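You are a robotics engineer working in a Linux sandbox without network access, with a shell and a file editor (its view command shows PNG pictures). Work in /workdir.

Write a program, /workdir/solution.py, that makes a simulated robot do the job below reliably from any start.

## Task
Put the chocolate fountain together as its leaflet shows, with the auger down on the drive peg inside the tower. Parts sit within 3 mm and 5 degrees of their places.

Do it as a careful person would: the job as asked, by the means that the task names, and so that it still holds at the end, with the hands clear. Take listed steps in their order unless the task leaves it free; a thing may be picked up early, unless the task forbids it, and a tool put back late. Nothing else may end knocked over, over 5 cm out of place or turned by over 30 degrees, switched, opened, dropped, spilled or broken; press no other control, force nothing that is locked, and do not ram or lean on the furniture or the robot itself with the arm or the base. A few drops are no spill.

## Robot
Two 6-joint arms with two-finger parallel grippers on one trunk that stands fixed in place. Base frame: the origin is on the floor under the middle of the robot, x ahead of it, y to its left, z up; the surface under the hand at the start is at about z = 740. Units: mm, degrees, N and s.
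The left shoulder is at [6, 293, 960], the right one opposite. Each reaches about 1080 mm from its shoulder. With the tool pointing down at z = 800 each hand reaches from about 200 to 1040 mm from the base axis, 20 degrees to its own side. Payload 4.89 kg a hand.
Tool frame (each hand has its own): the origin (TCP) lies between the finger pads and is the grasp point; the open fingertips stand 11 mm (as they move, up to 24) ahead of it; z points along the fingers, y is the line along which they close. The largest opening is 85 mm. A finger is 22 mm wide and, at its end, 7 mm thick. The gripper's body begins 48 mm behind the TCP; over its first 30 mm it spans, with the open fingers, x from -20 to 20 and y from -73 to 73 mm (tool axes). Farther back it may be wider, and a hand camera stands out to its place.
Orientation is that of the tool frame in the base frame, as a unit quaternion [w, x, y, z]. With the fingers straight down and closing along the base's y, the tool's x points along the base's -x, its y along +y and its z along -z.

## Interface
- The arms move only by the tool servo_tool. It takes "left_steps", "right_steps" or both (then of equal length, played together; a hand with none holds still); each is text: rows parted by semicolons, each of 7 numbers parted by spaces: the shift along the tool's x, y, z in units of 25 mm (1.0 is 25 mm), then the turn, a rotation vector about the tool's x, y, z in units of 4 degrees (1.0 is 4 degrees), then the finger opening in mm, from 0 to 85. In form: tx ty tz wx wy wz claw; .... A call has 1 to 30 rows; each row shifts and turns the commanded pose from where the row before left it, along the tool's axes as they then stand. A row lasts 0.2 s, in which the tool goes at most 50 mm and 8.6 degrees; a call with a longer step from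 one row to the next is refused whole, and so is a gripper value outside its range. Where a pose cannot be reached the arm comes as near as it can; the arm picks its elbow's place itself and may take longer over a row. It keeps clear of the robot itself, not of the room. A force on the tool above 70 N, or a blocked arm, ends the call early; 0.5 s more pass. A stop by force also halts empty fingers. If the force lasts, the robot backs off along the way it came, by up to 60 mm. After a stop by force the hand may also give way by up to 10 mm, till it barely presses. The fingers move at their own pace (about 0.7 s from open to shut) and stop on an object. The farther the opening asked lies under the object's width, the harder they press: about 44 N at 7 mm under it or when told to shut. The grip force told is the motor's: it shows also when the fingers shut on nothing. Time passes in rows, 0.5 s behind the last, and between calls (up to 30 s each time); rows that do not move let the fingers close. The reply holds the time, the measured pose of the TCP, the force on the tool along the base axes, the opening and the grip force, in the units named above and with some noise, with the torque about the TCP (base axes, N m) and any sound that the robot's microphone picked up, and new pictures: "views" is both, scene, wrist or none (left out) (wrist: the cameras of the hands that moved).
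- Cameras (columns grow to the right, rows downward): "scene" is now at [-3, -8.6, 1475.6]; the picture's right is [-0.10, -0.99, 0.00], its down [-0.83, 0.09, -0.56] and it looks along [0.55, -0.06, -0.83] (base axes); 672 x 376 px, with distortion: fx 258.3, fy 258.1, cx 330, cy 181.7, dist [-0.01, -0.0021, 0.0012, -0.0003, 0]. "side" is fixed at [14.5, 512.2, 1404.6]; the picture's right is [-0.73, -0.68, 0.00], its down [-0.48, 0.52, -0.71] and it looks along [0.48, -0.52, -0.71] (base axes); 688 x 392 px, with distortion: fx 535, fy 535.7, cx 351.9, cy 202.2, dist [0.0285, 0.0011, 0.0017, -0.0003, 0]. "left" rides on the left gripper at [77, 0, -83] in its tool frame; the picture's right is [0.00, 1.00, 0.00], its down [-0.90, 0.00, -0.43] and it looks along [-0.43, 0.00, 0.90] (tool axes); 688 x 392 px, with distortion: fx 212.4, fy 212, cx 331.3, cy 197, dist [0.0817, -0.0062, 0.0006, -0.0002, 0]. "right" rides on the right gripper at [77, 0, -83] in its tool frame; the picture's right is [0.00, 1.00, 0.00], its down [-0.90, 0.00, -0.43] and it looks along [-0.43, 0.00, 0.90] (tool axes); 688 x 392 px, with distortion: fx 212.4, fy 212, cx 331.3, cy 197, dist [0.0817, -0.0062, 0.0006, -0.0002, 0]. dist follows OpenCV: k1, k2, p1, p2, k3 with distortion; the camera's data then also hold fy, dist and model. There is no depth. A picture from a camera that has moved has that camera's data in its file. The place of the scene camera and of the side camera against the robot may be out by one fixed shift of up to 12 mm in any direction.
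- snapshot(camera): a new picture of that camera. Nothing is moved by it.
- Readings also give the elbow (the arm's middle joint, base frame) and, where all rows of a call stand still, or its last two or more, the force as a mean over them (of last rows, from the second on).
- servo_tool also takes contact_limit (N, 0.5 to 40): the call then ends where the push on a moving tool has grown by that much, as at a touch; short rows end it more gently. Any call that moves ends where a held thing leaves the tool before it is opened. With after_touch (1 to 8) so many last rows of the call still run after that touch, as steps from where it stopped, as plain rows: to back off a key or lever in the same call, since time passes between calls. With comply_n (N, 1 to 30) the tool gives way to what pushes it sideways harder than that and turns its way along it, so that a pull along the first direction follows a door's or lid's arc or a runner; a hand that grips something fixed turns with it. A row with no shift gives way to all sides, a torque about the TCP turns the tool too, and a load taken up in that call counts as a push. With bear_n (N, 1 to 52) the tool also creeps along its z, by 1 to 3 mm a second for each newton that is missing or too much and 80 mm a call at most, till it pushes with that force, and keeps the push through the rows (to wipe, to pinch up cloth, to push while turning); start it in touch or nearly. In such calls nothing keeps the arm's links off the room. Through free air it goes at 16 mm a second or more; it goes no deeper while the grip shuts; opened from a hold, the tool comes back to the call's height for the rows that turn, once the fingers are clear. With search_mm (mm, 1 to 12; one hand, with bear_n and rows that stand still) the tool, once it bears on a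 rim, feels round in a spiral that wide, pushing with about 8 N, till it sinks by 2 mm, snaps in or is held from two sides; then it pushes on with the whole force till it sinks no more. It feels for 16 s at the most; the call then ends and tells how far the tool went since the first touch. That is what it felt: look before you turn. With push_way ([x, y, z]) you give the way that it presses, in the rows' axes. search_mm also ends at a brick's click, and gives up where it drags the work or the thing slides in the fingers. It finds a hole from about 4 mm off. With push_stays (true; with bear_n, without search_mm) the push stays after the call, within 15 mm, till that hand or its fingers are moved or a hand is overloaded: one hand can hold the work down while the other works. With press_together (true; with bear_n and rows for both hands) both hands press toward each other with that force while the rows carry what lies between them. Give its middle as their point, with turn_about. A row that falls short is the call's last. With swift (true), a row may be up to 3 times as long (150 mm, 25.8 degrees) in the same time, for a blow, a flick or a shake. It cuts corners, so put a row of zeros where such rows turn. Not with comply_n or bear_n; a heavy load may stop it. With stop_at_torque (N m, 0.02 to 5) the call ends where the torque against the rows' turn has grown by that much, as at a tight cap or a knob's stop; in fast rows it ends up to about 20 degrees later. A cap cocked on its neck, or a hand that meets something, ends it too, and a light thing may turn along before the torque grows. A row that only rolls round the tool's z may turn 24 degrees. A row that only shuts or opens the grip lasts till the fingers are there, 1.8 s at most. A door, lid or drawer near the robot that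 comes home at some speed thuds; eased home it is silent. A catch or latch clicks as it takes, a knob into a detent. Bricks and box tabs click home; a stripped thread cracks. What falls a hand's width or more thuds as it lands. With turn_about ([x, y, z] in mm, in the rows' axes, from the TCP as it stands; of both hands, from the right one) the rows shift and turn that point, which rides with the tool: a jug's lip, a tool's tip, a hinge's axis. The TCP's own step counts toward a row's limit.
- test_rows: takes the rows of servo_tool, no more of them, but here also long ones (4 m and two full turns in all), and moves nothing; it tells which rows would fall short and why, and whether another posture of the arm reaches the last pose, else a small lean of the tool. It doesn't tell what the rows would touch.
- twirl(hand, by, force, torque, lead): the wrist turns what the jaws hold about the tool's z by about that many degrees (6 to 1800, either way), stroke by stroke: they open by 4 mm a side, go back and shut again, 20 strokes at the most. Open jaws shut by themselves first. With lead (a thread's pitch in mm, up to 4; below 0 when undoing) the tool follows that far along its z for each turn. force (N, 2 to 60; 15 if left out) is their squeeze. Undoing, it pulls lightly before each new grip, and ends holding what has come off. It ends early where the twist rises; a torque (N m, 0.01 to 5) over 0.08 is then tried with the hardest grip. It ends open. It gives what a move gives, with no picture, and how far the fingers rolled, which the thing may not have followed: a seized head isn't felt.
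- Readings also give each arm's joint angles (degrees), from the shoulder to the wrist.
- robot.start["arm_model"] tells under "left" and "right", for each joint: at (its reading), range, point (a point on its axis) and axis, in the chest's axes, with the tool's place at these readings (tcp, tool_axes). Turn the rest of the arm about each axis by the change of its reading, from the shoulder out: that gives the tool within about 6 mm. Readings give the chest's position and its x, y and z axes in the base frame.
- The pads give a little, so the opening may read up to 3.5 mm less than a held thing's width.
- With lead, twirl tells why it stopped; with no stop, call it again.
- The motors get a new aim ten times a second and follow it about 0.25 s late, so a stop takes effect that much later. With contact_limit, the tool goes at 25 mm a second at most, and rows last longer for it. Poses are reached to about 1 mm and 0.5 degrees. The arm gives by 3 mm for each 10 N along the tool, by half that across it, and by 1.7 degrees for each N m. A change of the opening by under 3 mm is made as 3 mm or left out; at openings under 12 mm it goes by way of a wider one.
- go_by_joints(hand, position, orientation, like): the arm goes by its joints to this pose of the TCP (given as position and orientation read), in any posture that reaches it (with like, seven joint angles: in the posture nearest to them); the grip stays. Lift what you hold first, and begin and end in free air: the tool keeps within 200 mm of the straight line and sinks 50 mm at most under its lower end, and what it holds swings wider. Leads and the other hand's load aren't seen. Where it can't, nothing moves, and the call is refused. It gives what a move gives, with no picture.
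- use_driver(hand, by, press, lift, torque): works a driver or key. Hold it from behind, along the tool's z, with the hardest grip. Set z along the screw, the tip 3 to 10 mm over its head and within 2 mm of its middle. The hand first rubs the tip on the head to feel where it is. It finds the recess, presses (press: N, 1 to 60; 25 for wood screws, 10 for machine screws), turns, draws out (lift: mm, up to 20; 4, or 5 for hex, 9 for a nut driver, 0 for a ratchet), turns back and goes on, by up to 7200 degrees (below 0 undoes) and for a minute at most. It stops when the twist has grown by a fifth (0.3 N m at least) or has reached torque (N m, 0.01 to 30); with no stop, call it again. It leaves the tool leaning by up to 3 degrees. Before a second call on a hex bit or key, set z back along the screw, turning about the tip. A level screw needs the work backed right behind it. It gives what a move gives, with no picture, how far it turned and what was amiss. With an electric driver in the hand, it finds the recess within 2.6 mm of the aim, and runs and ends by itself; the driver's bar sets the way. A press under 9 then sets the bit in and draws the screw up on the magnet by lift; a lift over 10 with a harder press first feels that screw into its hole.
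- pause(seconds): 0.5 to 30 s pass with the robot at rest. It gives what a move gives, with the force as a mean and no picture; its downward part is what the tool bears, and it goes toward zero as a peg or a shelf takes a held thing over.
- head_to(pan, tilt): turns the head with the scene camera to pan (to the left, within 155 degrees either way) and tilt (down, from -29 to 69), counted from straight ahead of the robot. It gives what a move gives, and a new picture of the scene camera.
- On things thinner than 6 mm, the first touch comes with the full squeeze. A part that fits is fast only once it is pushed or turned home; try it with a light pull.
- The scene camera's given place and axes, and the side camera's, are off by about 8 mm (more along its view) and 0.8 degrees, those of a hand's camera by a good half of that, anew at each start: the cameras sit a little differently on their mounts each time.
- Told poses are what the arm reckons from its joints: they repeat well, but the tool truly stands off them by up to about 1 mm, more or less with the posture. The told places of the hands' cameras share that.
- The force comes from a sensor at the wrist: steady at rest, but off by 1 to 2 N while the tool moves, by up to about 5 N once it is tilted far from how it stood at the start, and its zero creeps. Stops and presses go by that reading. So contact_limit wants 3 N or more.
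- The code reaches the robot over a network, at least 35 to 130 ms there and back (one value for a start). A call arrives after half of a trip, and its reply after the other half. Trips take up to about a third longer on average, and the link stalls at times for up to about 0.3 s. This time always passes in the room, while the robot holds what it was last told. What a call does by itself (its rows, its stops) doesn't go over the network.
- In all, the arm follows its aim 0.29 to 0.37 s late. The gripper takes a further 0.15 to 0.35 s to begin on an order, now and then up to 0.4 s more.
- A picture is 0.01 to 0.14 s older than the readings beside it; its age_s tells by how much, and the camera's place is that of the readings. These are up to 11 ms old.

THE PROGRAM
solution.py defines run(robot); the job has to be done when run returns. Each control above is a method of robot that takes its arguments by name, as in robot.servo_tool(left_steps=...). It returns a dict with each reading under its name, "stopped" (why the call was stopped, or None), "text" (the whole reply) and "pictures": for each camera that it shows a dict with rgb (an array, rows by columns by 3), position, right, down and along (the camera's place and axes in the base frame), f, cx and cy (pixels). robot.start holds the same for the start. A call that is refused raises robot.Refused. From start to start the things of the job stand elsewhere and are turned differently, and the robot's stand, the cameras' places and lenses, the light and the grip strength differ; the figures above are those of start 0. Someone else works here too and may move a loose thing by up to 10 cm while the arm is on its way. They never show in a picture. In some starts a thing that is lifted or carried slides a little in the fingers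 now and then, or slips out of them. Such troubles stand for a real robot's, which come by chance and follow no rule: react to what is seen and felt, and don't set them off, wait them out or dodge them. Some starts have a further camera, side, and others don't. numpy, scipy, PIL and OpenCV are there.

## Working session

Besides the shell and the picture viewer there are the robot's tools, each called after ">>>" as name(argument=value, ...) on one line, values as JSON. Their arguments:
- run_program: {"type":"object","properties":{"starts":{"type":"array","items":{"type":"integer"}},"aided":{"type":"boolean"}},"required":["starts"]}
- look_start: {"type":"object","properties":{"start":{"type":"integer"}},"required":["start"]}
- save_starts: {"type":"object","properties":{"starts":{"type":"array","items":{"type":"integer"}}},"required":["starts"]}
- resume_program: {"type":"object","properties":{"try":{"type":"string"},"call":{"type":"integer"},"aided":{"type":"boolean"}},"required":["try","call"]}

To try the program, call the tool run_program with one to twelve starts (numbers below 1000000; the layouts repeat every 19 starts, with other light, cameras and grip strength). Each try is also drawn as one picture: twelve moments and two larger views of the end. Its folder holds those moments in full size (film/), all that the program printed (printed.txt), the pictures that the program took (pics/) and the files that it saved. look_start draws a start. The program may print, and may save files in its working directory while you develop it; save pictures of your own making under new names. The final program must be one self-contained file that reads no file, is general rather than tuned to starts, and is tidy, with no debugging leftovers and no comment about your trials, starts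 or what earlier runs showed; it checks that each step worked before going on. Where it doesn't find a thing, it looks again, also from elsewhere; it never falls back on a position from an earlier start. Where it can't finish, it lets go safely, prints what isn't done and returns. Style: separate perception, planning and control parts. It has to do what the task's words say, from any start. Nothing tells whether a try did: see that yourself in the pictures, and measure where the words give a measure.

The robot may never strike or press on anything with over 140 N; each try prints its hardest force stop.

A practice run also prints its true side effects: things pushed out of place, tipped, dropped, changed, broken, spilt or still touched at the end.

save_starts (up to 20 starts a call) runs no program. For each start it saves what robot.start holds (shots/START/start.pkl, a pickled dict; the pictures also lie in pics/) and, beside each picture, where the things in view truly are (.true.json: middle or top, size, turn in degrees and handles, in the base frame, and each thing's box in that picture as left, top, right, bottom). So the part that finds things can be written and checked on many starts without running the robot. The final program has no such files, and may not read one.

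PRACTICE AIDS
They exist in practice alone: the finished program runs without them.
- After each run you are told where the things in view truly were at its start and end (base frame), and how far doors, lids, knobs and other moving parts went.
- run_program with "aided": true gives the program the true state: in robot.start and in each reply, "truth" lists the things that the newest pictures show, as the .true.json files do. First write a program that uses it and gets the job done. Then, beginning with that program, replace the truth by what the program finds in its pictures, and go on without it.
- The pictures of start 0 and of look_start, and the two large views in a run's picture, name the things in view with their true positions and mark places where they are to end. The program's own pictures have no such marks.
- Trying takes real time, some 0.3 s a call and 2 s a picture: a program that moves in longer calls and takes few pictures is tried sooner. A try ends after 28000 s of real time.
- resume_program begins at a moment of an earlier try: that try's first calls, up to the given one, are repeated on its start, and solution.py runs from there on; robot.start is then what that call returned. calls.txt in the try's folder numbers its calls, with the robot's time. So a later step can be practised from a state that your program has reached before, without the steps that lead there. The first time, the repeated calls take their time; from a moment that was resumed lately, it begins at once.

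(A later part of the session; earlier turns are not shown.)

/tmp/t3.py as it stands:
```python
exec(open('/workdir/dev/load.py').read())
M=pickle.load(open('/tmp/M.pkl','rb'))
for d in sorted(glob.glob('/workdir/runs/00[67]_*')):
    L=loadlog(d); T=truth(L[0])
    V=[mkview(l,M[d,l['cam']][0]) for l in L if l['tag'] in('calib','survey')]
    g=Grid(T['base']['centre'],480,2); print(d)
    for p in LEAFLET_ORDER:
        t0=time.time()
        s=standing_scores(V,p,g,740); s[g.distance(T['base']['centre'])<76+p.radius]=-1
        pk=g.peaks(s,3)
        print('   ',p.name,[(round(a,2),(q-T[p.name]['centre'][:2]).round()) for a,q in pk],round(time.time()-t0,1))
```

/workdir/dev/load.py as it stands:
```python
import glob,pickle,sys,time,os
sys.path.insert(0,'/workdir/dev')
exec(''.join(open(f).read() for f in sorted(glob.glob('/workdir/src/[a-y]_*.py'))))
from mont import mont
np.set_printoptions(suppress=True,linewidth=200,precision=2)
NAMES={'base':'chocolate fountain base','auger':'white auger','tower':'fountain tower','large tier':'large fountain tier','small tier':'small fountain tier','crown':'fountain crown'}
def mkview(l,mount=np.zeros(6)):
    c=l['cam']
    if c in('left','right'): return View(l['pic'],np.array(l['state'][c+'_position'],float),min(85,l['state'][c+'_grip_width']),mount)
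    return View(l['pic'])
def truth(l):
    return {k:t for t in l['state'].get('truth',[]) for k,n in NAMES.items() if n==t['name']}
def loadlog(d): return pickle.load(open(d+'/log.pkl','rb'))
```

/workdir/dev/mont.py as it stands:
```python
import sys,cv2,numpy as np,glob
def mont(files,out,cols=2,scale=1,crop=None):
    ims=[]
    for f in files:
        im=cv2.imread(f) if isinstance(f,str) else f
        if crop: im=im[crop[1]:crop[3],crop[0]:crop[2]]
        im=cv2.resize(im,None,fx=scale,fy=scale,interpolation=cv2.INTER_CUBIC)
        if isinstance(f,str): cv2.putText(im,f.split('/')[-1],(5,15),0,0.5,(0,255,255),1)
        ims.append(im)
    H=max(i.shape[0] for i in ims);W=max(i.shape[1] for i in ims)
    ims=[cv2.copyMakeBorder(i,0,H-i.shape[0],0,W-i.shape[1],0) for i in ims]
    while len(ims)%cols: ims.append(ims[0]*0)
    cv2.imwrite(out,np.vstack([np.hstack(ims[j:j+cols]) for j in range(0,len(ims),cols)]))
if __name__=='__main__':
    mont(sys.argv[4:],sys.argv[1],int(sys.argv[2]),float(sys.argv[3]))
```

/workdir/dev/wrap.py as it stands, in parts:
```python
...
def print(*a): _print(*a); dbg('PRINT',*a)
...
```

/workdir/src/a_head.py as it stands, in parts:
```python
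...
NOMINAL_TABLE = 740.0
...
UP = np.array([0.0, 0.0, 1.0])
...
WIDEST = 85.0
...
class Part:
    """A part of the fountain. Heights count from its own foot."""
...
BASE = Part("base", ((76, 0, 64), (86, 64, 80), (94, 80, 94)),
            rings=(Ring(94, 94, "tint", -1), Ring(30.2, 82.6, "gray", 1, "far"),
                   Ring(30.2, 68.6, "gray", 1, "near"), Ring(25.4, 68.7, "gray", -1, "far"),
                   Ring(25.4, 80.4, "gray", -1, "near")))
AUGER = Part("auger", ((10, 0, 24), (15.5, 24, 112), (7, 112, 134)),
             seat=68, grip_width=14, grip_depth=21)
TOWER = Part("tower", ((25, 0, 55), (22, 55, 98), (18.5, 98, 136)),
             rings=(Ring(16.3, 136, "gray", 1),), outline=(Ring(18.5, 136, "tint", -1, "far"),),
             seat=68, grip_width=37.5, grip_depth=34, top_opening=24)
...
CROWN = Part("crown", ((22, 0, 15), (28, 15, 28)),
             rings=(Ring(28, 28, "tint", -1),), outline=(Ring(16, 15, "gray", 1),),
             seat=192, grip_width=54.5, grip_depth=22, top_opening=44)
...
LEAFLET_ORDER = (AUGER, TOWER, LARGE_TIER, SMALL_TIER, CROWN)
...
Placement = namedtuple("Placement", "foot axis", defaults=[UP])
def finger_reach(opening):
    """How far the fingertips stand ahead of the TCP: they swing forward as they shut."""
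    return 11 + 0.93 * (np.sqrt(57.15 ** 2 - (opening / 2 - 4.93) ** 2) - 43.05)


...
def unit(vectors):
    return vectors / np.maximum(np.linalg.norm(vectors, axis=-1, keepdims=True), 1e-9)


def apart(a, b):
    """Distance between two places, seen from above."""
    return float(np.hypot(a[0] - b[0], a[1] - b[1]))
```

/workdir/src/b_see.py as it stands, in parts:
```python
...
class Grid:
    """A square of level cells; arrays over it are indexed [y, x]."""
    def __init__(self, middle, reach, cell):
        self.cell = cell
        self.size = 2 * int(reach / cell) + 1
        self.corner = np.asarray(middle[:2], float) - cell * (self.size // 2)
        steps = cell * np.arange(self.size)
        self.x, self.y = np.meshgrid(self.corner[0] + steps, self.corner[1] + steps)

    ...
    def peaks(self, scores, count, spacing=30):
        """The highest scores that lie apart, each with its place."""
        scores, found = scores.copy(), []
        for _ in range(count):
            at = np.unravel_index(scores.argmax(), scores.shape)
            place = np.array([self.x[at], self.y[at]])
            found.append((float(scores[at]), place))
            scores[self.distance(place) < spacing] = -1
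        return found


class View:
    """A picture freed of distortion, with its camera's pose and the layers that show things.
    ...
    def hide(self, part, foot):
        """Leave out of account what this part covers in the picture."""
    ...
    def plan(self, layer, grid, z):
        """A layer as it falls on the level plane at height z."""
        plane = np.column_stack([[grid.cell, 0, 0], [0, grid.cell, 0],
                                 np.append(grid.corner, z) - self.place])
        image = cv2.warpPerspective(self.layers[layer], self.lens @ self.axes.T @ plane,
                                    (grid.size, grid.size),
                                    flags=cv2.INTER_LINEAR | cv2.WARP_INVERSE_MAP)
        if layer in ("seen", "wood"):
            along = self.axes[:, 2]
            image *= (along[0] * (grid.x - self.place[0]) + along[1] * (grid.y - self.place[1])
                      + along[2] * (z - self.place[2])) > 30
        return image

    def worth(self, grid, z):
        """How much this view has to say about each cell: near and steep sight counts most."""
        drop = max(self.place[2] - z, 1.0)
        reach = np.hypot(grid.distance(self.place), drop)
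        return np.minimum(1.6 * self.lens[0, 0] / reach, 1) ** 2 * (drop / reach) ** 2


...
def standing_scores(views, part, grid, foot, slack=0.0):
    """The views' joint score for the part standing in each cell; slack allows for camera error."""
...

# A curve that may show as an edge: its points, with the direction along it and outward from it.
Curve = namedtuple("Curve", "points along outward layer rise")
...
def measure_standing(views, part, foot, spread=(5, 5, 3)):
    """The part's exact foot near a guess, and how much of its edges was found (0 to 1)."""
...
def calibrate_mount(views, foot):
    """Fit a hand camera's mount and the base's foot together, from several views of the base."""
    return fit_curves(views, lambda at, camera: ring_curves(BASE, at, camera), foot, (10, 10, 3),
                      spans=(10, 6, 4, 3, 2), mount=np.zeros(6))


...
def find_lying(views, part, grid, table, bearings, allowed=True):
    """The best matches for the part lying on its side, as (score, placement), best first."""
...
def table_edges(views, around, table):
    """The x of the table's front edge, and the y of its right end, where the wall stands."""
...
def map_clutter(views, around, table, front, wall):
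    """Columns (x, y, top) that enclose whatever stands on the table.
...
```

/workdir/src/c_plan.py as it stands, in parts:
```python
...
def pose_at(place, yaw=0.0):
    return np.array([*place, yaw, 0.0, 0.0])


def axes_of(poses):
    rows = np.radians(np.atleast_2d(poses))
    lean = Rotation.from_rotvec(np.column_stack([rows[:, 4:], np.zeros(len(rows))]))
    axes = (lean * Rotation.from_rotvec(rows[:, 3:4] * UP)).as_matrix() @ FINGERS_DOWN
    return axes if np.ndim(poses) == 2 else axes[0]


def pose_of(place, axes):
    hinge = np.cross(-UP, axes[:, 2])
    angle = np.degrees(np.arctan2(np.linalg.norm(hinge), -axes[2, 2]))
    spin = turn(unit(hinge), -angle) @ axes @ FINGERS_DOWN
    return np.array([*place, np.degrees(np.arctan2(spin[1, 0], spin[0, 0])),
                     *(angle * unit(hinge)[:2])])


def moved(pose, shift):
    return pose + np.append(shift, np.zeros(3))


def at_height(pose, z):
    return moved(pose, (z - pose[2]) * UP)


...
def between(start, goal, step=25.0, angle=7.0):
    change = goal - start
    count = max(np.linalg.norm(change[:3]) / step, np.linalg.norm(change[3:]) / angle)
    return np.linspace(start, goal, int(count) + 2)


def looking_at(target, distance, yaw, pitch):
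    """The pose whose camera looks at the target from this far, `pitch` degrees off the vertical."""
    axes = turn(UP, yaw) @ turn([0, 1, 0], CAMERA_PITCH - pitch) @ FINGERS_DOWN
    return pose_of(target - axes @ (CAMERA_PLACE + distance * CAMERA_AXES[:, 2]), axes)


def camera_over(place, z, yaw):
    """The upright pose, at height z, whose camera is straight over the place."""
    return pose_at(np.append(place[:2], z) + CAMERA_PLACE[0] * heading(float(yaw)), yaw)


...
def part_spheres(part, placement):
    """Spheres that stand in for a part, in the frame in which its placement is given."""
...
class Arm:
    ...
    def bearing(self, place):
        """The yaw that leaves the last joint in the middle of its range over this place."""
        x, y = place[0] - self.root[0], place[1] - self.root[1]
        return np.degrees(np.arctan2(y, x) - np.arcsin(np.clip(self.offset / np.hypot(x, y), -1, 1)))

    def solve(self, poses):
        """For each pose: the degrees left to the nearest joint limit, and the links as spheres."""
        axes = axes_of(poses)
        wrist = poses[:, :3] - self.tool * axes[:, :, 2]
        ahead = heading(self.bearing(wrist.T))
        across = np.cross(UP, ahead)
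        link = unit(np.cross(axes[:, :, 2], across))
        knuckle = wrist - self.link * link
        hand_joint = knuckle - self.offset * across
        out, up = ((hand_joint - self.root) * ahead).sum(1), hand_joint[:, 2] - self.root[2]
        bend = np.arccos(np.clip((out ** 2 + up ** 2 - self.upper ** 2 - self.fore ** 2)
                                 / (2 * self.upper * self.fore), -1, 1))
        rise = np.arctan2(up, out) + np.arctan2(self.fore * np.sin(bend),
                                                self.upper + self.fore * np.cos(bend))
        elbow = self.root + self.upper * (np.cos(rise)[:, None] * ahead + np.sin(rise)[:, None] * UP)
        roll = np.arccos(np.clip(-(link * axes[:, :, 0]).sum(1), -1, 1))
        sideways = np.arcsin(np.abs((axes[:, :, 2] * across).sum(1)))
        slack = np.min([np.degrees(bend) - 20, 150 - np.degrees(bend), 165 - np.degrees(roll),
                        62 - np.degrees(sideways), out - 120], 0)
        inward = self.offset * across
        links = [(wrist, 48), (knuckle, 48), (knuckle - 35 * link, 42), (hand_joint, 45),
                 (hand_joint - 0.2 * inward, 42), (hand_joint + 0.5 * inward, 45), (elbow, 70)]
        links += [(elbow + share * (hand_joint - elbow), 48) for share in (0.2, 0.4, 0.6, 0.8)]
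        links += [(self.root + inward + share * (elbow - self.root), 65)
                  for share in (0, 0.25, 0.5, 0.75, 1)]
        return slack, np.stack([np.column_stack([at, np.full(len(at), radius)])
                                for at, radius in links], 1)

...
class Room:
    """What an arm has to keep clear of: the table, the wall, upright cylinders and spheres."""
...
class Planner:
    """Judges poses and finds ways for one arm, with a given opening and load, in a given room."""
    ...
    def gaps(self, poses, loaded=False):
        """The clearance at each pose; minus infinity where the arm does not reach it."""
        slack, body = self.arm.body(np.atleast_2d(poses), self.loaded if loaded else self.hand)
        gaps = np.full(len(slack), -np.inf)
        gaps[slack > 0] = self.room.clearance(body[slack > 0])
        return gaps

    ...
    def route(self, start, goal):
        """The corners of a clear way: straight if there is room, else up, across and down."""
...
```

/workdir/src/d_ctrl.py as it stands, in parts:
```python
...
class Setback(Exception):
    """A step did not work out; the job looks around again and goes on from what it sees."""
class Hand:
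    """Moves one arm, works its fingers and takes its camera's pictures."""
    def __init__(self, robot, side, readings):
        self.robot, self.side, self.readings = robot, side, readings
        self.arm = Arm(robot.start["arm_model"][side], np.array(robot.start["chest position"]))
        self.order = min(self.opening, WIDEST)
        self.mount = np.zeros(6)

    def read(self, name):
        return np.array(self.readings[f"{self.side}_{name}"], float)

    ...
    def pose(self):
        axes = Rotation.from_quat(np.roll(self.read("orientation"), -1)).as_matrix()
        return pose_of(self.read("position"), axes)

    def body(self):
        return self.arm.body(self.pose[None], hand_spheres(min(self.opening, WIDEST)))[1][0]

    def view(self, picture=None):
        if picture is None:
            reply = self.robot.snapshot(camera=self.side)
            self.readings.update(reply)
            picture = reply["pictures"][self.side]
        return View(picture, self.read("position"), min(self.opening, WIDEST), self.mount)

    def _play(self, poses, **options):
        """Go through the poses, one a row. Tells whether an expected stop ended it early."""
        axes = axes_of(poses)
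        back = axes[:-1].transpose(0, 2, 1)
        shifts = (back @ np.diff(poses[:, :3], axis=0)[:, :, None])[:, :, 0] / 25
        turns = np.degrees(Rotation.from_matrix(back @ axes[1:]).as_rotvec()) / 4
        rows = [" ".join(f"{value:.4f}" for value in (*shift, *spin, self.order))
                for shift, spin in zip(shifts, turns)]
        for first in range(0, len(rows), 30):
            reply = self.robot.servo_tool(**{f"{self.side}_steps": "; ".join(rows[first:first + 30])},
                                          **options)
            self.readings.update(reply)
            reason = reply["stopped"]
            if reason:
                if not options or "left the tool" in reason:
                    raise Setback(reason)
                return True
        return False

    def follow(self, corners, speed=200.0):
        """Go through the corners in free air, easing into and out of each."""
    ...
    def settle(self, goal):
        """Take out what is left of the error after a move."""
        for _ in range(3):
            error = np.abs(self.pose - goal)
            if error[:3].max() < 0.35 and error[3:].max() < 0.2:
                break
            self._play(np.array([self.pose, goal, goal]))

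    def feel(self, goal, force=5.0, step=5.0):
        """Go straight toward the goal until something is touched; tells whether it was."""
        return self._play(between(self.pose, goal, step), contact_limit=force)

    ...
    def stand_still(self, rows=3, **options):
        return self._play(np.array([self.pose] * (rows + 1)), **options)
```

```bash
cd /workdir; python - <<'EOF'
s=open('src/a_head.py').read()
s=s.replace('''AUGER = Part(''','''BOWL = Part("bowl", BASE.solids, rings=BASE.rings[:1])  # what stays in sight of the base
AUGER = Part(''')
open('src/a_head.py','w').write(s)
s=open('src/d_ctrl.py').read()
s=s.replace('''        self.mount = np.zeros(6)
''','''        self.mount = np.zeros(6)   # correction of the camera's place on the hand
        self.offset = np.zeros(3)  # how far this arm's readings lie off the common frame
''')
s=s.replace('pose_of(self.read("position"), axes)','pose_of(self.read("position") - self.offset, axes)')
a=s.index('    def view('); b=s.index('    def _play')
s=s[:a]+'''    def shoot(self, picture=None):
        """A picture, with the readings that belong to it."""
        if picture is None:
            reply = self.robot.snapshot(camera=self.side)
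            self.readings.update(reply)
            picture = reply["pictures"][self.side]
        return picture, self.read("position"), min(self.opening, WIDEST)

    def view(self, shot=None):
        picture, tcp, opening = shot or self.shoot()
        return View(picture, tcp - self.offset, opening, self.mount)

'''+s[b:]
open('src/d_ctrl.py','w').write(s)
s=open('src/b_see.py').read()
a=s.index('        plane = np.column_stack('); b=s.index('    def worth')
s=s[:a]+'''        to_picture = self.lens @ self.axes.T
        u, v, depth = (np.float32(row[0]) * grid.x + np.float32(row[1]) * grid.y + np.float32(rest)
                       for row, rest in zip(to_picture, to_picture @ (z * UP - self.place)))
        ahead = depth > 30
        depth = np.maximum(depth, 30)
        return cv2.remap(self.layers[layer], u / depth, v / depth, cv2.INTER_LINEAR) * ahead

'''+s[b:]
s=s.replace('np.meshgrid(self.corner[0] + steps, self.corner[1] + steps)','np.float32(np.meshgrid(self.corner[0] + steps, self.corner[1] + steps))')
s=s.replace('place = np.array([self.x[at], self.y[at]])','place = np.array([self.x[at], self.y[at]], float)')
s=s.replace('''# A curve that may show''','''def find_standing(views, part, grid, z, slack=0.0, allowed=True):
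    """The best match for the part standing with its foot at height z: its score and its foot."""
    score, place = grid.peaks(standing_scores(views, part, grid, z, slack) * allowed, 1)[0]
    return score, np.append(place, z)


# A curve that may show''')
open('src/b_see.py','w').write(s)
EOF
cat > src/e_job.py <<'EOF'

# ======================================================================================
# The job
# ======================================================================================

TRIES = 8
CARRY_SPEED = 110.0
YAWS = np.arange(-165.0, 166.0, 15.0)
SURVEY_HEIGHT = 320.0
SURVEY_PLACES = ((-110, 230), (40, 280), (190, 230), (170, 0), (0, 0))
CALIBRATION_LOOKS = ((290, 0, 25), (225, 70, 25), (225, 0, 0), (225, -70, 25), (235, 0, 42),
                     (215, 0, 25))


class Job:
    """Keeps what is known of the table and takes the steps of the leaflet one by one."""

    def __init__(self, robot):
        self.robot = robot
        readings = dict(robot.start)
        self.hands = [Hand(robot, side, readings) for side in ("left", "right")]
        self.base = None        # the base's foot
        self.front = self.wall = None
        self.clutter = None     # columns of things that are not parts of the fountain
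        self.loose = {}         # the placements of the parts that are still to be fitted
        self.mistakes = []      # (part, place) of things that a close look showed not to be it
        self.fitted = []

    @property
    def table(self):
        return self.base[2]

    # ---- the room and ways through it

    def room(self, hand, without=None):
        cylinders = [(*self.base[:2], radius, self.table + part.seat + low,
                      self.table + part.seat + high)
                     for part in [BASE] + self.fitted for radius, low, high in part.solids]
        if self.clutter is None:
            cylinders.append((*self.base[:2], 2000, self.table, self.table + 145))
        else:
            cylinders += [(x, y, 6, self.table, top) for x, y, top in self.clutter]
        for part, (foot, axis) in self.loose.items():
            if part is without:
                continue
            if axis[2] > 0.9:
                cylinders += [(*foot[:2], radius, foot[2] + low, foot[2] + high)
                              for radius, low, high in part.solids]
            else:
                cylinders += [(x, y, radius, self.table, z + radius)
                              for x, y, z, radius in part_spheres(part, Placement(foot, axis))]
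        other = next(each for each in self.hands if each is not hand)
        return Room(self.table, self.wall, cylinders, other.body())

    def planner(self, hand, opening=None, without=None, load=np.zeros((0, 4))):
        opening = hand.order if opening is None else opening
        return Planner(hand.arm, self.room(hand, without), opening, load)

    def go(self, hand, goal, planner=None, speed=200.0):
        corners = (planner or self.planner(hand)).route(hand.pose, goal)
        if corners is None:
            raise Setback(f"there is no clear way for the {hand.side} arm")
        hand.follow(corners, speed)

    def go_to_first(self, hand, poses, gap=ROOMY):
        """Go to the first of the poses that has room and a way to it; tells whether one had."""
        planner = self.planner(hand)
        for pose in poses:
            corners = planner.gaps(pose)[0] >= gap and planner.route(hand.pose, pose)
            if corners:
                hand.follow(corners)
                return True
        return False

    def park(self, hand):
        side = np.sign(hand.arm.root[1])
        self.go_to_first(hand, [pose_at([x, self.base[1] + side * out, self.table + 340])
                                for out in range(440, 190, -30) for x in (520, 620)], gap=35)

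    # ---- looking around

    def find_base(self):
        """Find the base roughly, in the first pictures or else by turning the head."""
        pictures = self.robot.start["pictures"]
        views = [hand.view(hand.shoot(pictures.get(hand.side))) for hand in self.hands]
        views += [View(pictures["scene"])] if "scene" in pictures else []
        grid = Grid((600, 0), 600, 3)
        score, foot = find_standing(views, BASE, grid, NOMINAL_TABLE, slack=9)
        for pan in (0, -30, 30):
            if score < 0.3:
                views.append(View(self.robot.head_to(pan=pan, tilt=50)["pictures"]["scene"]))
                score, foot = find_standing(views, BASE, grid, NOMINAL_TABLE, slack=12)
        self.base = foot
        self.front, self.wall = table_edges(views, foot, self.table)

    def sweep(self, hand, shift=0.0):
        """Pictures of this arm's half of the table, from over everything on it."""
        side, shots = np.sign(hand.arm.root[1]), []
        for ahead, out in SURVEY_PLACES:
            place = self.base + [ahead + shift, side * out, SURVEY_HEIGHT]
            inward = unit((np.array([520, side * 120, 0]) - place) * [1, 1, 0])
            if self.go_to_first(hand, [pose_at(place + step * inward) for step in range(0, 200, 20)]):
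                shots.append(hand.shoot())
        return shots

    def calibrate(self, hand, first):
        """Learn how this hand's camera sits, and the base's exact place, from views of the base."""
        for _ in range(3):
            shots = []
            for distance, yaw, pitch in CALIBRATION_LOOKS:
                looks = [looking_at(self.base + 75 * UP, distance, yaw + extra, pitch)
                         for extra in (0, 35, -35, 90, -90)]
                if self.go_to_first(hand, looks):
                    shots.append(hand.shoot())
            views = [hand.view(shot) for shot in shots]
            _, guess = find_standing(views, BASE, Grid(self.base, 250, 2), self.table, slack=3)
            foot, share, mount = calibrate_mount(views, guess)
            if len(views) >= 4 and share > 0.85:
                hand.mount = mount
                if first or apart(foot, self.base) > 4:
                    self.base = foot
                else:
                    hand.offset = foot - self.base
                return shots
            self.base = guess
        raise Setback("the base was not made out")

    def track_base(self, views):
        """Find the base anew by its bowl's rim; tells whether it has been moved."""
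        foot, share = measure_standing(views, BOWL, self.base, (5, 5, 0.1))
        if share < 0.6:
            _, guess = find_standing(views, BOWL, Grid(self.base, 240, 2), self.table)
            foot, share = measure_standing(views, BOWL, guess, (5, 5, 0.1))
            if share < 0.6:
                raise Setback("the base was not made out")
        shifted = apart(foot, self.base) > 2.0
        if shifted:
            self.base[:2] = foot[:2]
        return shifted

    def survey(self, calibrating=False, shift=0.0):
        """Look the table over with both hands and take stock of what is on it."""
        views = []
        for hand in self.hands:
            shots = self.sweep(hand, shift)
            if calibrating:
                _, self.base = find_standing([hand.view(shot) for shot in shots], BASE,
                                             Grid((600, 0), 600, 3), self.table, slack=4) \
                    if hand is self.hands[0] else (None, self.base)
                shots += self.calibrate(hand, first=hand is self.hands[0])
            self.park(hand)
            views += [hand.view(shot) for shot in shots]
        self.track_base(views)
        self.front, self.wall = table_edges(views, self.base, self.table)
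        columns = map_clutter(views, self.base, self.table, self.front, self.wall)
        self.loose = find_parts(views, [part for part in LEAFLET_ORDER if part not in self.fitted],
                                self.base, self.front, self.wall, self.mistakes)
        for part, placement in [(BASE, Placement(self.base)), *self.loose.items()]:
            columns = columns[off_axis(columns, part, placement) > part.radius + 20]
        self.clutter = columns

    # ---- taking a standing part

    def choose(self, options, what, least=3.0):
        """Of (planner, poses, result) options, the result of the one with the most merit."""
        best, best_merit = None, -np.inf
        for planner, poses, result in options:
            gap, merit = planner.merit(poses)
            merit -= 0.01 * apart(np.atleast_2d(poses)[0], planner.arm.root)
            if gap >= least and merit > best_merit:
                best, best_merit = result, merit
        if best is None:
            raise Setback(f"there is no room to {what}")
        return best

    def hands_for_fountain(self):
        """The hands that reach over the fountain."""
        high = self.base + 340 * UP
        return [hand for hand in self.hands
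                if hand.arm.solve(pose_at(high, hand.arm.bearing(high))[None])[0][0] > 0]

    def look_down(self, hand, place, z):
        """A view from straight over the place, with the TCP at height z or as near as there is room."""
        yaws = sorted(YAWS, key=lambda yaw: abs(yaw - hand.pose[3]))
        if not self.go_to_first(hand, [camera_over(place, z + rise, yaw)
                                       for rise in (0, 50, 100, 150) for yaw in yaws]):
            raise Setback("there is no room to look closely")
        return hand.view()

    def take(self, part):
        """Grip a standing part from above. Returns the hand and the TCP's height over the foot."""
        foot = self.loose[part].foot
        opening = min(WIDEST, part.grip_width + 30)
        grip_height = part.height - part.grip_depth + finger_reach(part.grip_width)
        hover_height = part.height + 55
        options = []
        for hand in self.hands_for_fountain():
            planner = self.planner(hand, opening, without=part)
            options += [(planner, between(pose_at(foot + grip_height * UP, yaw),
                                          pose_at(foot + hover_height * UP, yaw), 35), (hand, yaw))
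                        for yaw in YAWS]
        hand, yaw = self.choose(options, f"take the {part.name}")
        hand.order = opening
        views = [self.look_down(hand, foot, foot[2] + hover_height)]
        if part is not AUGER:
            _, foot = find_standing(views, part, Grid(foot, part.radius + 25, 1.5), foot[2])
        foot = self.recognise(views, part, foot)
        hover = pose_at(foot + hover_height * UP, yaw)
        self.go(hand, hover)
        foot = self.recognise(views + [hand.view()], part, foot)
        grip = pose_at(foot + grip_height * UP, yaw)
        if hand.feel(moved(grip, 3 * UP)):
            raise Setback(f"the fingers met something beside the {part.name}")
        hand.settle(grip)
        self.clasp(hand, part, part.grip_width)
        return hand, hand.pose[2] - foot[2]

    def recognise(self, views, part, guess):
        foot, share = measure_standing(views, part, guess)
        if share < 0.7:
            if len(views) == 1:
                self.mistakes.append((part, guess))
            raise Setback(f"the {part.name} is not where it was seen")
        self.loose[part] = Placement(foot)
        return foot

    @staticmethod
    def clasp(hand, part, width):
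        hand.grip(0)
        if abs(hand.opening - width) > 4.5:
            raise Setback(f"the {part.name} is not well in the fingers")

    # ---- fitting it

    def bring_over(self, hand, part, held):
        """Carry the part to just over the fountain. Returns the pose in which it is seated."""
        planner = self.planner(hand, hand.opening, without=part,
                               load=part_spheres(part, Placement(np.array([0, 0, held]), -UP)))
        top = max(each.seat + each.height for each in [BASE] + self.fitted)
        seat, hover = (part.seat + held) * UP, (top + 32 + held) * UP
        swings = (-40, 0, 40) if part is AUGER else (0,)
        yaw = self.choose([(planner, [pose_at(self.base + height, yaw + swing)
                                      for height in (seat + 15 * UP, hover) for swing in swings], yaw)
                           for yaw in YAWS], "reach the fountain", least=0.0)
        for _ in range(4):
            self.go(hand, pose_at(self.base + hover, yaw), planner, CARRY_SPEED)
            view = hand.view()
            view.hide(part, hand.pose[:3] - held * UP)
            if not self.track_base([view]):
                hand.settle(pose_at(self.base + hover, yaw))
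                return pose_at(self.base + seat, yaw)
        raise Setback("the base does not stay in one place")

    def lower(self, hand, part, seat):
        """Lower the held part onto its seat, feeling its way where it catches."""
        floor = self.table + TOWER.seat + TOWER.height - 44 if TOWER in self.fitted else -np.inf
        goal = at_height(seat, max(seat[2] - 3, floor))
        for _ in range(3):
            if not hand.feel(goal) or hand.pose[2] < goal[2] + 22:
                return
            hand.stand_still(bear_n=8, search_mm=4)
            goal[:2] = hand.pose[:2]
        raise Setback(f"the {part.name} does not go on")

    def twist_home(self, hand, seat):
        """Turn the auger under a light push until its socket drops onto the peg's flats."""
        if hand.pose[2] > seat[2] + 2:
            start = hand.pose
            hand._play(between(start, start + [0, 0, 0, 66, 0, 0], angle=2.4), bear_n=5,
                       stop_at_torque=0.1)
            hand.feel(at_height(hand.pose, seat[2] - 3))

    def let_go(self, hand, width):
        hand.grip(min(WIDEST, width + 22))
        top = self.table + TOWER.seat + TOWER.height + CROWN.height
        hand.follow([at_height(hand.pose, max(hand.pose[2], top + 25))], CARRY_SPEED)

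    def feel_top(self, hand, part):
        """How far the part's top stands over its place on the fountain, by touch (None: no part)."""
        hand.grip(part.top_opening)
        on_top = pose_at(self.base + (part.seat + part.height + finger_reach(part.top_opening)) * UP,
                         hand.pose[3])
        hand.settle(at_height(on_top, hand.pose[2]))
        touched = (hand.feel(moved(on_top, 16 * UP), 4)
                   or hand.feel(moved(on_top, -7 * UP), 4, step=2))
        excess = hand.pose[2] - on_top[2]
        top = self.table + TOWER.seat + TOWER.height + CROWN.height
        hand.follow([at_height(on_top, max(hand.pose[2], top) + 45)], CARRY_SPEED)
        return excess if touched else None

    def fit(self, part):
        if part not in self.loose:
            raise Setback(f"the {part.name} was not found")
        hand, held = self.take(part)
        seat = self.bring_over(hand, part, held)
        self.lower(hand, part, seat)
        if part is AUGER:
            self.twist_home(hand, seat)
        self.let_go(hand, part.grip_width)
        excess = self.feel_top(hand, part)
        print(part.name, "excess", excess)
        if excess is None or abs(excess) > 2.5:
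            raise Setback(f"the {part.name} is not on its seat")
        del self.loose[part]
        self.fitted.append(part)
        self.park(hand)

    def withdraw(self):
        """Open the hands and take them up and aside."""
        for hand in self.hands:
            hand.grip(min(WIDEST, max(hand.opening + 22, hand.order)))
            hand.follow([at_height(hand.pose, max(hand.pose[2], self.table + 270))], CARRY_SPEED)
            self.park(hand)

    def run(self):
        self.find_base()
        for hand in self.hands[::-1]:
            self.park(hand)
        self.survey(calibrating=True)
        for part in LEAFLET_ORDER:
            for _ in range(3):
                try:
                    self.fit(part)
                    break
                except Setback as setback:
                    print(f"{part.name}: {setback}")
                    self.withdraw()
                    self.survey()
            else:
                return


def run(robot):
    Job(robot).run()
EOF
cat >> src/b_see.py <<'EOF'

def off_axis(points, part, placement):
    """How far points lie from a part's axis, seen from above."""
    reach = points[..., :2] - placement.foot[:2]
    along = np.clip(reach @ placement.axis[:2], 0, part.height)
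    return np.linalg.norm(reach - along[..., None] * placement.axis[:2], axis=-1)


def find_parts(views, parts, base, front, wall, mistakes):
    """The placements of those parts that show on the table, the plainest first."""
    grid = Grid(base, 520, 2)
    cells = np.stack([grid.x, grid.y], -1)
    found = {BASE: Placement(base)}
    for part in sorted(parts, key=lambda part: (part is AUGER, part is CROWN, -part.radius)):
        allowed = (grid.x > front) & (grid.y > wall + 10)
        for other, placement in found.items():
            allowed &= off_axis(cells, other, placement) > other.solids[0][0] + part.radius / 2
        for other, place in mistakes:
            allowed &= (grid.distance(place) > 15) | (other is not part)
        score, foot = find_standing(views, part, grid, base[2], allowed=allowed)
        if score > 0.52:
            found[part] = Placement(foot)
        elif part in (AUGER, TOWER):
            for view in views:
                for other, placement in found.items():
                    if placement.axis[2] > 0.9:
                        view.hide(other, placement.foot)
            score, placement = find_lying(views, part, grid, base[2], np.arange(0, 360, 7.5),
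                                          allowed & (grid.x > front + 15))[0]
            if score > 0.5:
                found[part] = placement
    del found[BASE]
    return found

EOF
cat > dev/build.sh <<'EOF'
#!/bin/sh
cd /workdir; cat src/[a-y]_*.py > solution.py
[ "$1" = final ] || cat $2 dev/wrap.py >> solution.py
python -m py_compile solution.py
EOF
chmod +x dev/build.sh; dev/build.sh; python /tmp/t3.py | head -12 | sed 's/array//g'
```

```text
/workdir/runs/006_start1
    auger [(0.92, ([-2., -3.])), (0.46, ([ -92., -343.])), (0.43, ([ -34., -103.]))] 1.0
    tower [(0.76, ([1., 0.])), (0.41, ([-199.,  440.])), (0.39, ([-133.,  402.]))] 1.1
    large tier [(0.85, ([ 0., -3.])), (0.31, ([ 116., -579.])), (0.3, ([-158.,  -37.]))] 1.1
    small tier [(0.84, ([2., 1.])), (0.6, ([-114.,  595.])), (0.44, ([ 52., 479.]))] 1.2
    crown [(0.84, ([1., 2.])), (0.49, ([181., 324.])), (0.41, ([157., 582.]))] 1.1
/workdir/runs/006_start2
    auger [(0.8, ([1., 1.])), (0.36, ([ -59., -233.])), (0.36, ([-59.,  63.]))] 0.9
    tower [(0.67, ([0., 0.])), (0.4, ([-230.,  478.])), (0.4, ([-344.,  -30.]))] 1.1
    large tier [(0.9, ([-1.,  0.])), (0.43, ([315., -54.])), (0.38, ([ 327., -256.]))] 1.0
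    small tier [(0.9, ([2., 2.])), (0.56, ([ -2., 416.])), (0.43, ([166., -50.]))] 1.2
    crown [(0.81, ([2., 2.])), (0.43, ([-38., 426.])), (0.43, ([-166.,   48.]))] 1.2
```

>>> run_program(starts=[0,1])

```text
start 0: the program crashed; ended at 0 s after 0 calls; force stops 0; side effects: none; picture: runs/008_start0/film.png
truly, at the start (base frame, mm): chocolate fountain base middle [467.0, 13.0, 787.0], turned -88.0 degrees; white auger middle [480.0, 171.0, 807.0], turned 154.0 degrees; fountain tower middle [638.0, -244.0, 808.0], turned 98.0 degrees; large fountain tier middle [370.0, 243.0, 761.0], turned 88.0 degrees; small fountain tier middle [402.0, -202.0, 758.0], turned 148.0 degrees; fountain crown middle [636.0, -60.0, 754.0], turned 25.0 degrees; drying peg middle [555.0, 170.0, 754.0], turned -90.0 degrees; fountain leaflet middle [818.0, -68.0, 873.0], turned -82.0 degrees
truly, at the end (base frame, mm): chocolate fountain base middle [467.0, 13.0, 787.0], turned -88.0 degrees; white auger middle [480.0, 171.0, 807.0], turned 154.0 degrees; fountain tower middle [638.0, -244.0, 808.0], turned 98.0 degrees; large fountain tier middle [370.0, 243.0, 761.0], turned 88.0 degrees; small fountain tier middle [402.0, -202.0, 758.0], turned 148.0 degrees; fountain crown middle [636.0, -60.0, 754.0], turned 25.0 degrees; drying peg middle [555.0, 170.0, 754.0], turned -90.0 degrees; fountain leaflet middle [818.0, -68.0, 873.0], turned -82.0 degrees
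Traceback (most recent call last):
  File "solution.py", line 1177, in run
    try: _run(_Spy(robot))
         ~~~~^^^^^^^^^^^^^
  File "solution.py", line 1135, in run
    Job(robot).run()
    ~~~~~~~~~~~~~~^^
  File "solution.py", line 1120, in run
    self.survey(calibrating=True)
    ~~~~~~~~~~~^^^^^^^^^^^^^^^^^^
  File "solution.py", line 948, in survey
    _, self.base = find_standing([hand.view(shot) for shot in shots], BASE,
                   ~~~~~~~~~~~~~^^^^^^^^^^^^^^^^^^^^^^^^^^^^^^^^^^^^^^^^^^^
  File "solution.py", line 1172, in w
    r=f(*a,**k); dbg('   ',name,_show([x for x in a if isinstance(x,(Part,np.ndarray))][:2]),'->',_show(r)); return r
  File "solution.py", line 287, in find_standing
    score, place = grid.peaks(standing_scores(views, part, grid, z, slack) * allowed, 1)[0]
                   ~~~~~~~~~~^^^^^^^^^^^^^^^^^^^^^^^^^^^^^^^^^^^^^^^^^^^^^^^^^^^^^^^^^^^
  File "solution.py", line 126, in peaks
    scores, found = scores.copy(), []
                    ^^^^^^^^^^^
AttributeError: 'float' object has no attribute 'copy'

start 1: the program crashed; ended at 0 s after 0 calls; force stops 0; side effects: none; picture: runs/008_start1/film.png
truly, at the start (base frame, mm): chocolate fountain base middle [581.0, -56.0, 787.0], turned 4.0 degrees; white auger middle [759.0, 11.0, 807.0], turned 169.0 degrees; fountain tower middle [734.0, -96.0, 808.0], turned -96.0 degrees; large fountain tier middle [537.0, 231.0, 761.0], turned -146.0 degrees; small fountain tier middle [647.0, -359.0, 758.0], turned -174.0 degrees; fountain crown middle [520.0, -214.0, 754.0], turned -21.0 degrees; drying peg middle [705.0, 120.0, 754.0], turned -90.0 degrees; brass thumb nut middle [585.0, 370.0, 756.0], turned 90.0 degrees; piston rod middle [675.0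, 430.0, 838.0], turned -90.0 degrees; coil spring middle [675.0, 370.0, 765.0], turned -90.0 degrees
truly, at the end (base frame, mm): chocolate fountain base middle [581.0, -56.0, 787.0], turned 4.0 degrees; white auger middle [759.0, 11.0, 807.0], turned 169.0 degrees; fountain tower middle [734.0, -96.0, 808.0], turned -96.0 degrees; large fountain tier middle [537.0, 231.0, 761.0], turned -146.0 degrees; small fountain tier middle [647.0, -359.0, 758.0], turned -174.0 degrees; fountain crown middle [520.0, -214.0, 754.0], turned -21.0 degrees; drying peg middle [705.0, 120.0, 754.0], turned -90.0 degrees; brass thumb nut middle [585.0, 370.0, 756.0], turned 90.0 degrees; piston rod middle [675.0, 430.0, 838.0], turned -90.0 degrees; coil spring middle [675.0, 370.0, 765.0], turned -90.0 degrees
Traceback (most recent call last):
  File "solution.py", line 1177, in run
    try: _run(_Spy(robot))
         ~~~~^^^^^^^^^^^^^
  File "solution.py", line 1135, in run
    Job(robot).run()
    ~~~~~~~~~~~~~~^^
  File "solution.py", line 1120, in run
    self.survey(calibrating=True)
    ~~~~~~~~~~~^^^^^^^^^^^^^^^^^^
  File "solution.py", line 948, in survey
    _, self.base = find_standing([hand.view(shot) for shot in shots], BASE,
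                   ~~~~~~~~~~~~~^^^^^^^^^^^^^^^^^^^^^^^^^^^^^^^^^^^^^^^^^^^
  File "solution.py", line 1172, in w
    r=f(*a,**k); dbg('   ',name,_show([x for x in a if isinstance(x,(Part,np.ndarray))][:2]),'->',_show(r)); return r
  File "solution.py", line 287, in find_standing
    score, place = grid.peaks(standing_scores(views, part, grid, z, slack) * allowed, 1)[0]
                   ~~~~~~~~~~^^^^^^^^^^^^^^^^^^^^^^^^^^^^^^^^^^^^^^^^^^^^^^^^^^^^^^^^^^^
  File "solution.py", line 126, in peaks
    scores, found = scores.copy(), []
                    ^^^^^^^^^^^
AttributeError: 'float' object has no attribute 'copy'
```

```bash
cd /workdir; sed -i 's/for share in (0, 0.25, 0.5, 0.75, 1)\]/for share in (0.25, 0.5, 0.75, 1)]/' src/c_plan.py; dev/build.sh; wc -l src/*; cat > /tmp/t8.py <<'EOF'
exec(open('/workdir/dev/load.py').read())
class Fake:
    Refused=RuntimeError
    def __init__(s,n): s.start=pickle.load(open(f'/workdir/shots/{n}/start.pkl','rb'))
def follow(self,corners,speed=200):
    p=corners[-1]; self.readings[self.side+'_position']=p[:3]+self.offset; self.readings[self.side+'_orientation']=np.roll(Rotation.from_matrix(axes_of(p)).as_quat(),1)
    LOG.append((self.side[0],len(corners),tuple(int(round(x)) for x in p)))
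Hand.follow=follow
for n in (0,4,13,16):
    LOG=[]; j=Job(Fake(n)); t=time.time(); j.find_base()
    Hand0=Hand.shoot; Hand.shoot=lambda s:None
    for h in j.hands[::-1]: j.park(h)
    for h in j.hands:
        j.sweep(h)
        for distance, yaw, pitch in CALIBRATION_LOOKS:
            j.go_to_first(h,[looking_at(j.base + 75 * UP, distance, yaw + extra, pitch) for extra in (0, 35, -35, 90, -90)])
        j.park(h)
    Hand.shoot=Hand0
    print(n,j.base,j.wall,LOG,time.time()-t)
EOF
python /tmp/t8.py | sed 's/, 0, 0, 0)/)/g'
```

```text
  104 src/a_head.py
  387 src/b_see.py
  208 src/c_plan.py
  102 src/d_ctrl.py
  334 src/e_job.py
 1135 total
0 [474.  21. 740.] -574.0 [('r', 1, (520, -329, 1080)), ('l', 1, (520, 461, 1080)), ('l', 1, (364, 251, 1060)), ('l', 1, (514, 301, 1060)), ('l', 1, (664, 251, 1060)), ('l', 1, (644, 21, 1060)), ('l', 1, (474, 21, 1060)), ('l', 1, (428, 21, 994, 0, 0, 1)), ('l', 1, (468, 3, 935, 70, -1, 0)), ('l', 1, (508, 21, 932, 0, 0, 26)), ('l', 1, (468, 39, 935, -70, 1, 0)), ('l', 1, (414, 21, 932, 0, 0, -16)), ('l', 1, (459, 21, 926, 0, 0, 1)), ('l', 1, (520, 461, 1080)), ('r', 1, (364, -209, 1060)), ('r', 1, (514, -259, 1060)), ('r', 1, (664, -209, 1060)), ('r', 1, (644, 21, 1060)), ('r', 1, (474, 21, 1060)), ('r', 1, (428, 21, 994, 0, 0, 1)), ('r', 1, (468, 3, 935, 70, -1, 0)), ('r', 1, (508, 21, 932, 0, 0, 26)), ('r', 1, (468, 39, 935, -70, 1, 0)), ('r', 1, (414, 21, 932, 0, 0, -16)), ('r', 1, (459, 21, 926, 0, 0, 1)), ('r', 1, (520, -329, 1080))] 0.5074944496154785
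4 [678. -54. 740.] -619.0 [('r', 1, (520, -404, 1080)), ('l', 1, (520, 386, 1080)), ('l', 1, (568, 176, 1060)), ('l', 1, (718, 226, 1060)), ('l', 1, (848, 173, 1060)), ('l', 1, (760, -7, 1060)), ('l', 1, (678, -54, 1060)), ('l', 1, (632, -54, 994, 0, 0, 1)), ('l', 1, (672, -72, 935, 70, -1, 0)), ('l', 1, (706, -35, 932, 35, -15, 21)), ('l', 1, (672, -36, 935, -70, 1, 0)), ('l', 1, (618, -54, 932, 0, 0, -16)), ('l', 1, (663, -54, 926, 0, 0, 1)), ('l', 1, (520, 386, 1080)), ('r', 1, (568, -284, 1060)), ('r', 1, (718, -334, 1060)), ('r', 1, (868, -284, 1060)), ('r', 1, (809, -62, 1060)), ('r', 1, (678, -54, 1060)), ('r', 1, (632, -54, 994, 0, 0, 1)), ('r', 1, (672, -72, 935, 70, -1, 0)), ('r', 1, (712, -54, 932, 0, 0, 26)), ('r', 1, (672, -36, 935, -70, 1, 0)), ('r', 1, (618, -54, 932, 0, 0, -16)), ('r', 1, (663, -54, 926, 0, 0, 1)), ('r', 1, (520, -404, 1080))] 0.4975597858428955
13 [ 531. -171.  740.] -661.0 [('r', 1, (520, -461, 1080)), ('l', 1, (520, 269, 1080)), ('l', 1, (421, 59, 1060)), ('l', 1, (571, 109, 1060)), ('l', 1, (721, 59, 1060)), ('l', 1, (680, -137, 1060)), ('l', 1, (531, -171, 1060)), ('l', 1, (485, -171, 994, 0, 0, 1)), ('l', 1, (525, -189, 935, 70, -1, 0)), ('l', 1, (565, -171, 932, 0, 0, 26)), ('l', 1, (525, -153, 935, -70, 1, 0)), ('l', 1, (471, -171, 932, 0, 0, -16)), ('l', 1, (516, -171, 926, 0, 0, 1)), ('l', 1, (520, 269, 1080)), ('r', 1, (421, -401, 1060)), ('r', 1, (571, -451, 1060)), ('r', 1, (721, -401, 1060)), ('r', 1, (701, -171, 1060)), ('r', 1, (531, -171, 1060)), ('r', 1, (485, -171, 994, 0, 0, 1)), ('r', 1, (525, -189, 935, 70, -1, 0)), ('r', 1, (565, -171, 932, 0, 0, 26)), ('r', 1, (525, -153, 935, -70, 1, 0)), ('r', 1, (471, -171, 932, 0, 0, -16)), ('r', 1, (516, -171, 926, 0, 0, 1)), ('r', 1, (520, -461, 1080))] 0.524437665939331
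16 [396.  15. 740.] -580.0 [('r', 1, (520, -335, 1080)), ('l', 1, (520, 455, 1080)), ('l', 1, (286, 245, 1060)), ('l', 1, (436, 295, 1060)), ('l', 1, (586, 245, 1060)), ('l', 1, (566, 15, 1060)), ('l', 1, (396, 15, 1060)), ('l', 1, (350, 15, 994, 0, 0, 1)), ('l', 1, (390, -3, 935, 70, -1, 0)), ('l', 1, (430, 15, 932, 0, 0, 26)), ('l', 1, (390, 33, 935, -70, 1, 0)), ('l', 1, (336, 15, 932, 0, 0, -16)), ('l', 1, (381, 15, 926, 0, 0, 1)), ('l', 1, (520, 455, 1080)), ('r', 1, (286, -215, 1060)), ('r', 1, (436, -265, 1060)), ('r', 1, (586, -215, 1060)), ('r', 1, (566, 15, 1060)), ('r', 1, (396, 15, 1060)), ('r', 1, (350, 15, 994, 0, 0, 1)), ('r', 1, (390, -3, 935, 70, -1, 0)), ('r', 1, (430, 15, 932, 0, 0, 26)), ('r', 1, (390, 33, 935, -70, 1, 0)), ('r', 1, (336, 15, 932, 0, 0, -16)), ('r', 1, (381, 15, 926, 0, 0, 1)), ('r', 1, (520, -335, 1080))] 0.5038714408874512
```

>>> run_program(starts=[0,1])

```text
start 0: the program crashed; ended at 326 s after 178 calls; force stops 0; side effects: none; picture: runs/009_start0/film.png
truly, at the start (base frame, mm): chocolate fountain base middle [467.0, 13.0, 787.0], turned -88.0 degrees; white auger middle [480.0, 171.0, 807.0], turned 154.0 degrees; fountain tower middle [638.0, -244.0, 808.0], turned 98.0 degrees; large fountain tier middle [370.0, 243.0, 761.0], turned 88.0 degrees; small fountain tier middle [402.0, -202.0, 758.0], turned 148.0 degrees; fountain crown middle [636.0, -60.0, 754.0], turned 25.0 degrees; drying peg middle [555.0, 170.0, 754.0], turned -90.0 degrees; fountain leaflet middle [818.0, -68.0, 873.0], turned -82.0 degrees
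truly, at the end (base frame, mm): chocolate fountain base middle [467.0, 13.0, 787.0], turned -88.0 degrees; white auger middle [467.0, 13.0, 875.0], turned 160.0 degrees; fountain tower middle [467.0, 13.0, 876.0], turned 128.0 degrees; large fountain tier middle [467.0, 12.0, 861.0], turned 63.0 degrees; small fountain tier middle [467.0, 13.0, 904.0], turned 159.0 degrees; fountain crown middle [670.0, -138.0, 754.0], turned 27.0 degrees; piston rod middle [525.0, 480.0, 838.0], turned -90.0 degrees; coil spring middle [525.0, 420.0, 765.0], turned -90.0 degrees; brass thumb nut middle [435.0, 480.0, 756.0], turned 90.0 degrees; brass thumb nut middle [435.0, 420.0, 756.0], turned 90.0 degrees; white parts board middle [480.0, 450.0, 765.0], turned -90.0 degrees; glaze depositor middle [455.0, 660.0, 842.0], turned -90.0 degrees; depositor leaflet middle [813.0, 660.0, 873.0], turned -90.0 degrees; drying peg middle [555.0, 170.0, 754.0], turned -90.0 degrees
auger excess 0.7704186468350827
tower excess 0.9010189558324555
large tier excess 0.9768241479155222
small tier excess 0.9738741442489527
crown: the crown is not where it was seen
Traceback (most recent call last):
  File "solution.py", line 1124, in run
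    self.fit(part)
    ~~~~~~~~^^^^^^
  File "solution.py", line 1095, in fit
    hand, held = self.take(part)
                 ~~~~~~~~~^^^^^^
  File "solution.py", line 1011, in take
    foot = self.recognise(views + [hand.view()], part, foot)
  File "solution.py", line 1024, in recognise
    raise Setback(f"the {part.name} is not where it was seen")
<run_path>.Setback: the crown is not where it was seen

During handling of the above exception, another exception occurred:

Traceback (most recent call last):
  File "solution.py", line 1177, in run
    try: _run(_Spy(robot))
         ~~~~^^^^^^^^^^^^^
  File "solution.py", line 1135, in run
    Job(robot).run()
    ~~~~~~~~~~~~~~^^
  File "solution.py", line 1129, in run
    self.survey()
    ~~~~~~~~~~~^^
  File "solution.py", line 954, in survey
    self.track_base(views)
    ~~~~~~~~~~~~~~~^^^^^^^
  File "solution.py", line 936, in track_base
    raise Setback("the base was not made out")
<run_path>.Setback: the base was not made out

start 1: the program crashed; ended at 36 s after 24 calls; force stops 0; side effects: none; picture: runs/009_start1/film.png
truly, at the start (base frame, mm): chocolate fountain base middle [581.0, -56.0, 787.0], turned 4.0 degrees; white auger middle [759.0, 11.0, 807.0], turned 169.0 degrees; fountain tower middle [734.0, -96.0, 808.0], turned -96.0 degrees; large fountain tier middle [537.0, 231.0, 761.0], turned -146.0 degrees; small fountain tier middle [647.0, -359.0, 758.0], turned -174.0 degrees; fountain crown middle [520.0, -214.0, 754.0], turned -21.0 degrees; drying peg middle [705.0, 120.0, 754.0], turned -90.0 degrees; brass thumb nut middle [585.0, 370.0, 756.0], turned 90.0 degrees; piston rod middle [675.0, 430.0, 838.0], turned -90.0 degrees; coil spring middle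 [675.0, 370.0, 765.0], turned -90.0 degrees
truly, at the end (base frame, mm): chocolate fountain base middle [581.0, -56.0, 787.0], turned 4.0 degrees; white auger middle [759.0, 11.0, 807.0], turned 169.0 degrees; fountain tower middle [734.0, -96.0, 808.0], turned -96.0 degrees; large fountain tier middle [537.0, 231.0, 761.0], turned -146.0 degrees; small fountain tier middle [647.0, -359.0, 758.0], turned -174.0 degrees; fountain crown middle [520.0, -214.0, 754.0], turned -21.0 degrees; piston rod middle [675.0, 430.0, 838.0], turned -90.0 degrees; brass thumb nut middle [585.0, 370.0, 756.0], turned 90.0 degrees; brass thumb nut middle [585.0, 430.0, 756.0], turned 90.0 degrees; coil spring middle [675.0, 370.0, 765.0], turned -90.0 degrees; white parts board middle [630.0, 400.0, 765.0], turned -90.0 degrees; glaze depositor middle [605.0, 610.0, 842.0], turned -90.0 degrees
Traceback (most recent call last):
  File "solution.py", line 1177, in run
    try: _run(_Spy(robot))
         ~~~~^^^^^^^^^^^^^
  File "solution.py", line 1135, in run
    Job(robot).run()
    ~~~~~~~~~~~~~~^^
  File "solution.py", line 1120, in run
    self.survey(calibrating=True)
    ~~~~~~~~~~~^^^^^^^^^^^^^^^^^^
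  File "solution.py", line 951, in survey
    shots += self.calibrate(hand, first=hand is self.hands[0])
             ~~~~~~~~~~~~~~^^^^^^^^^^^^^^^^^^^^^^^^^^^^^^^^^^^
  File "solution.py", line 917, in calibrate
    _, guess = find_standing(views, BASE, Grid(self.base, 250, 2), self.table, slack=3)
               ~~~~~~~~~~~~~^^^^^^^^^^^^^^^^^^^^^^^^^^^^^^^^^^^^^^^^^^^^^^^^^^^^^^^^^^^
  File "solution.py", line 1172, in w
    r=f(*a,**k); dbg('   ',name,_show([x for x in a if isinstance(x,(Part,np.ndarray))][:2]),'->',_show(r)); return r
  File "solution.py", line 287, in find_standing
    score, place = grid.peaks(standing_scores(views, part, grid, z, slack) * allowed, 1)[0]
                   ~~~~~~~~~~^^^^^^^^^^^^^^^^^^^^^^^^^^^^^^^^^^^^^^^^^^^^^^^^^^^^^^^^^^^
  File "solution.py", line 126, in peaks
    scores, found = scores.copy(), []
                    ^^^^^^^^^^^
AttributeError: 'float' object has no attribute 'copy'
```

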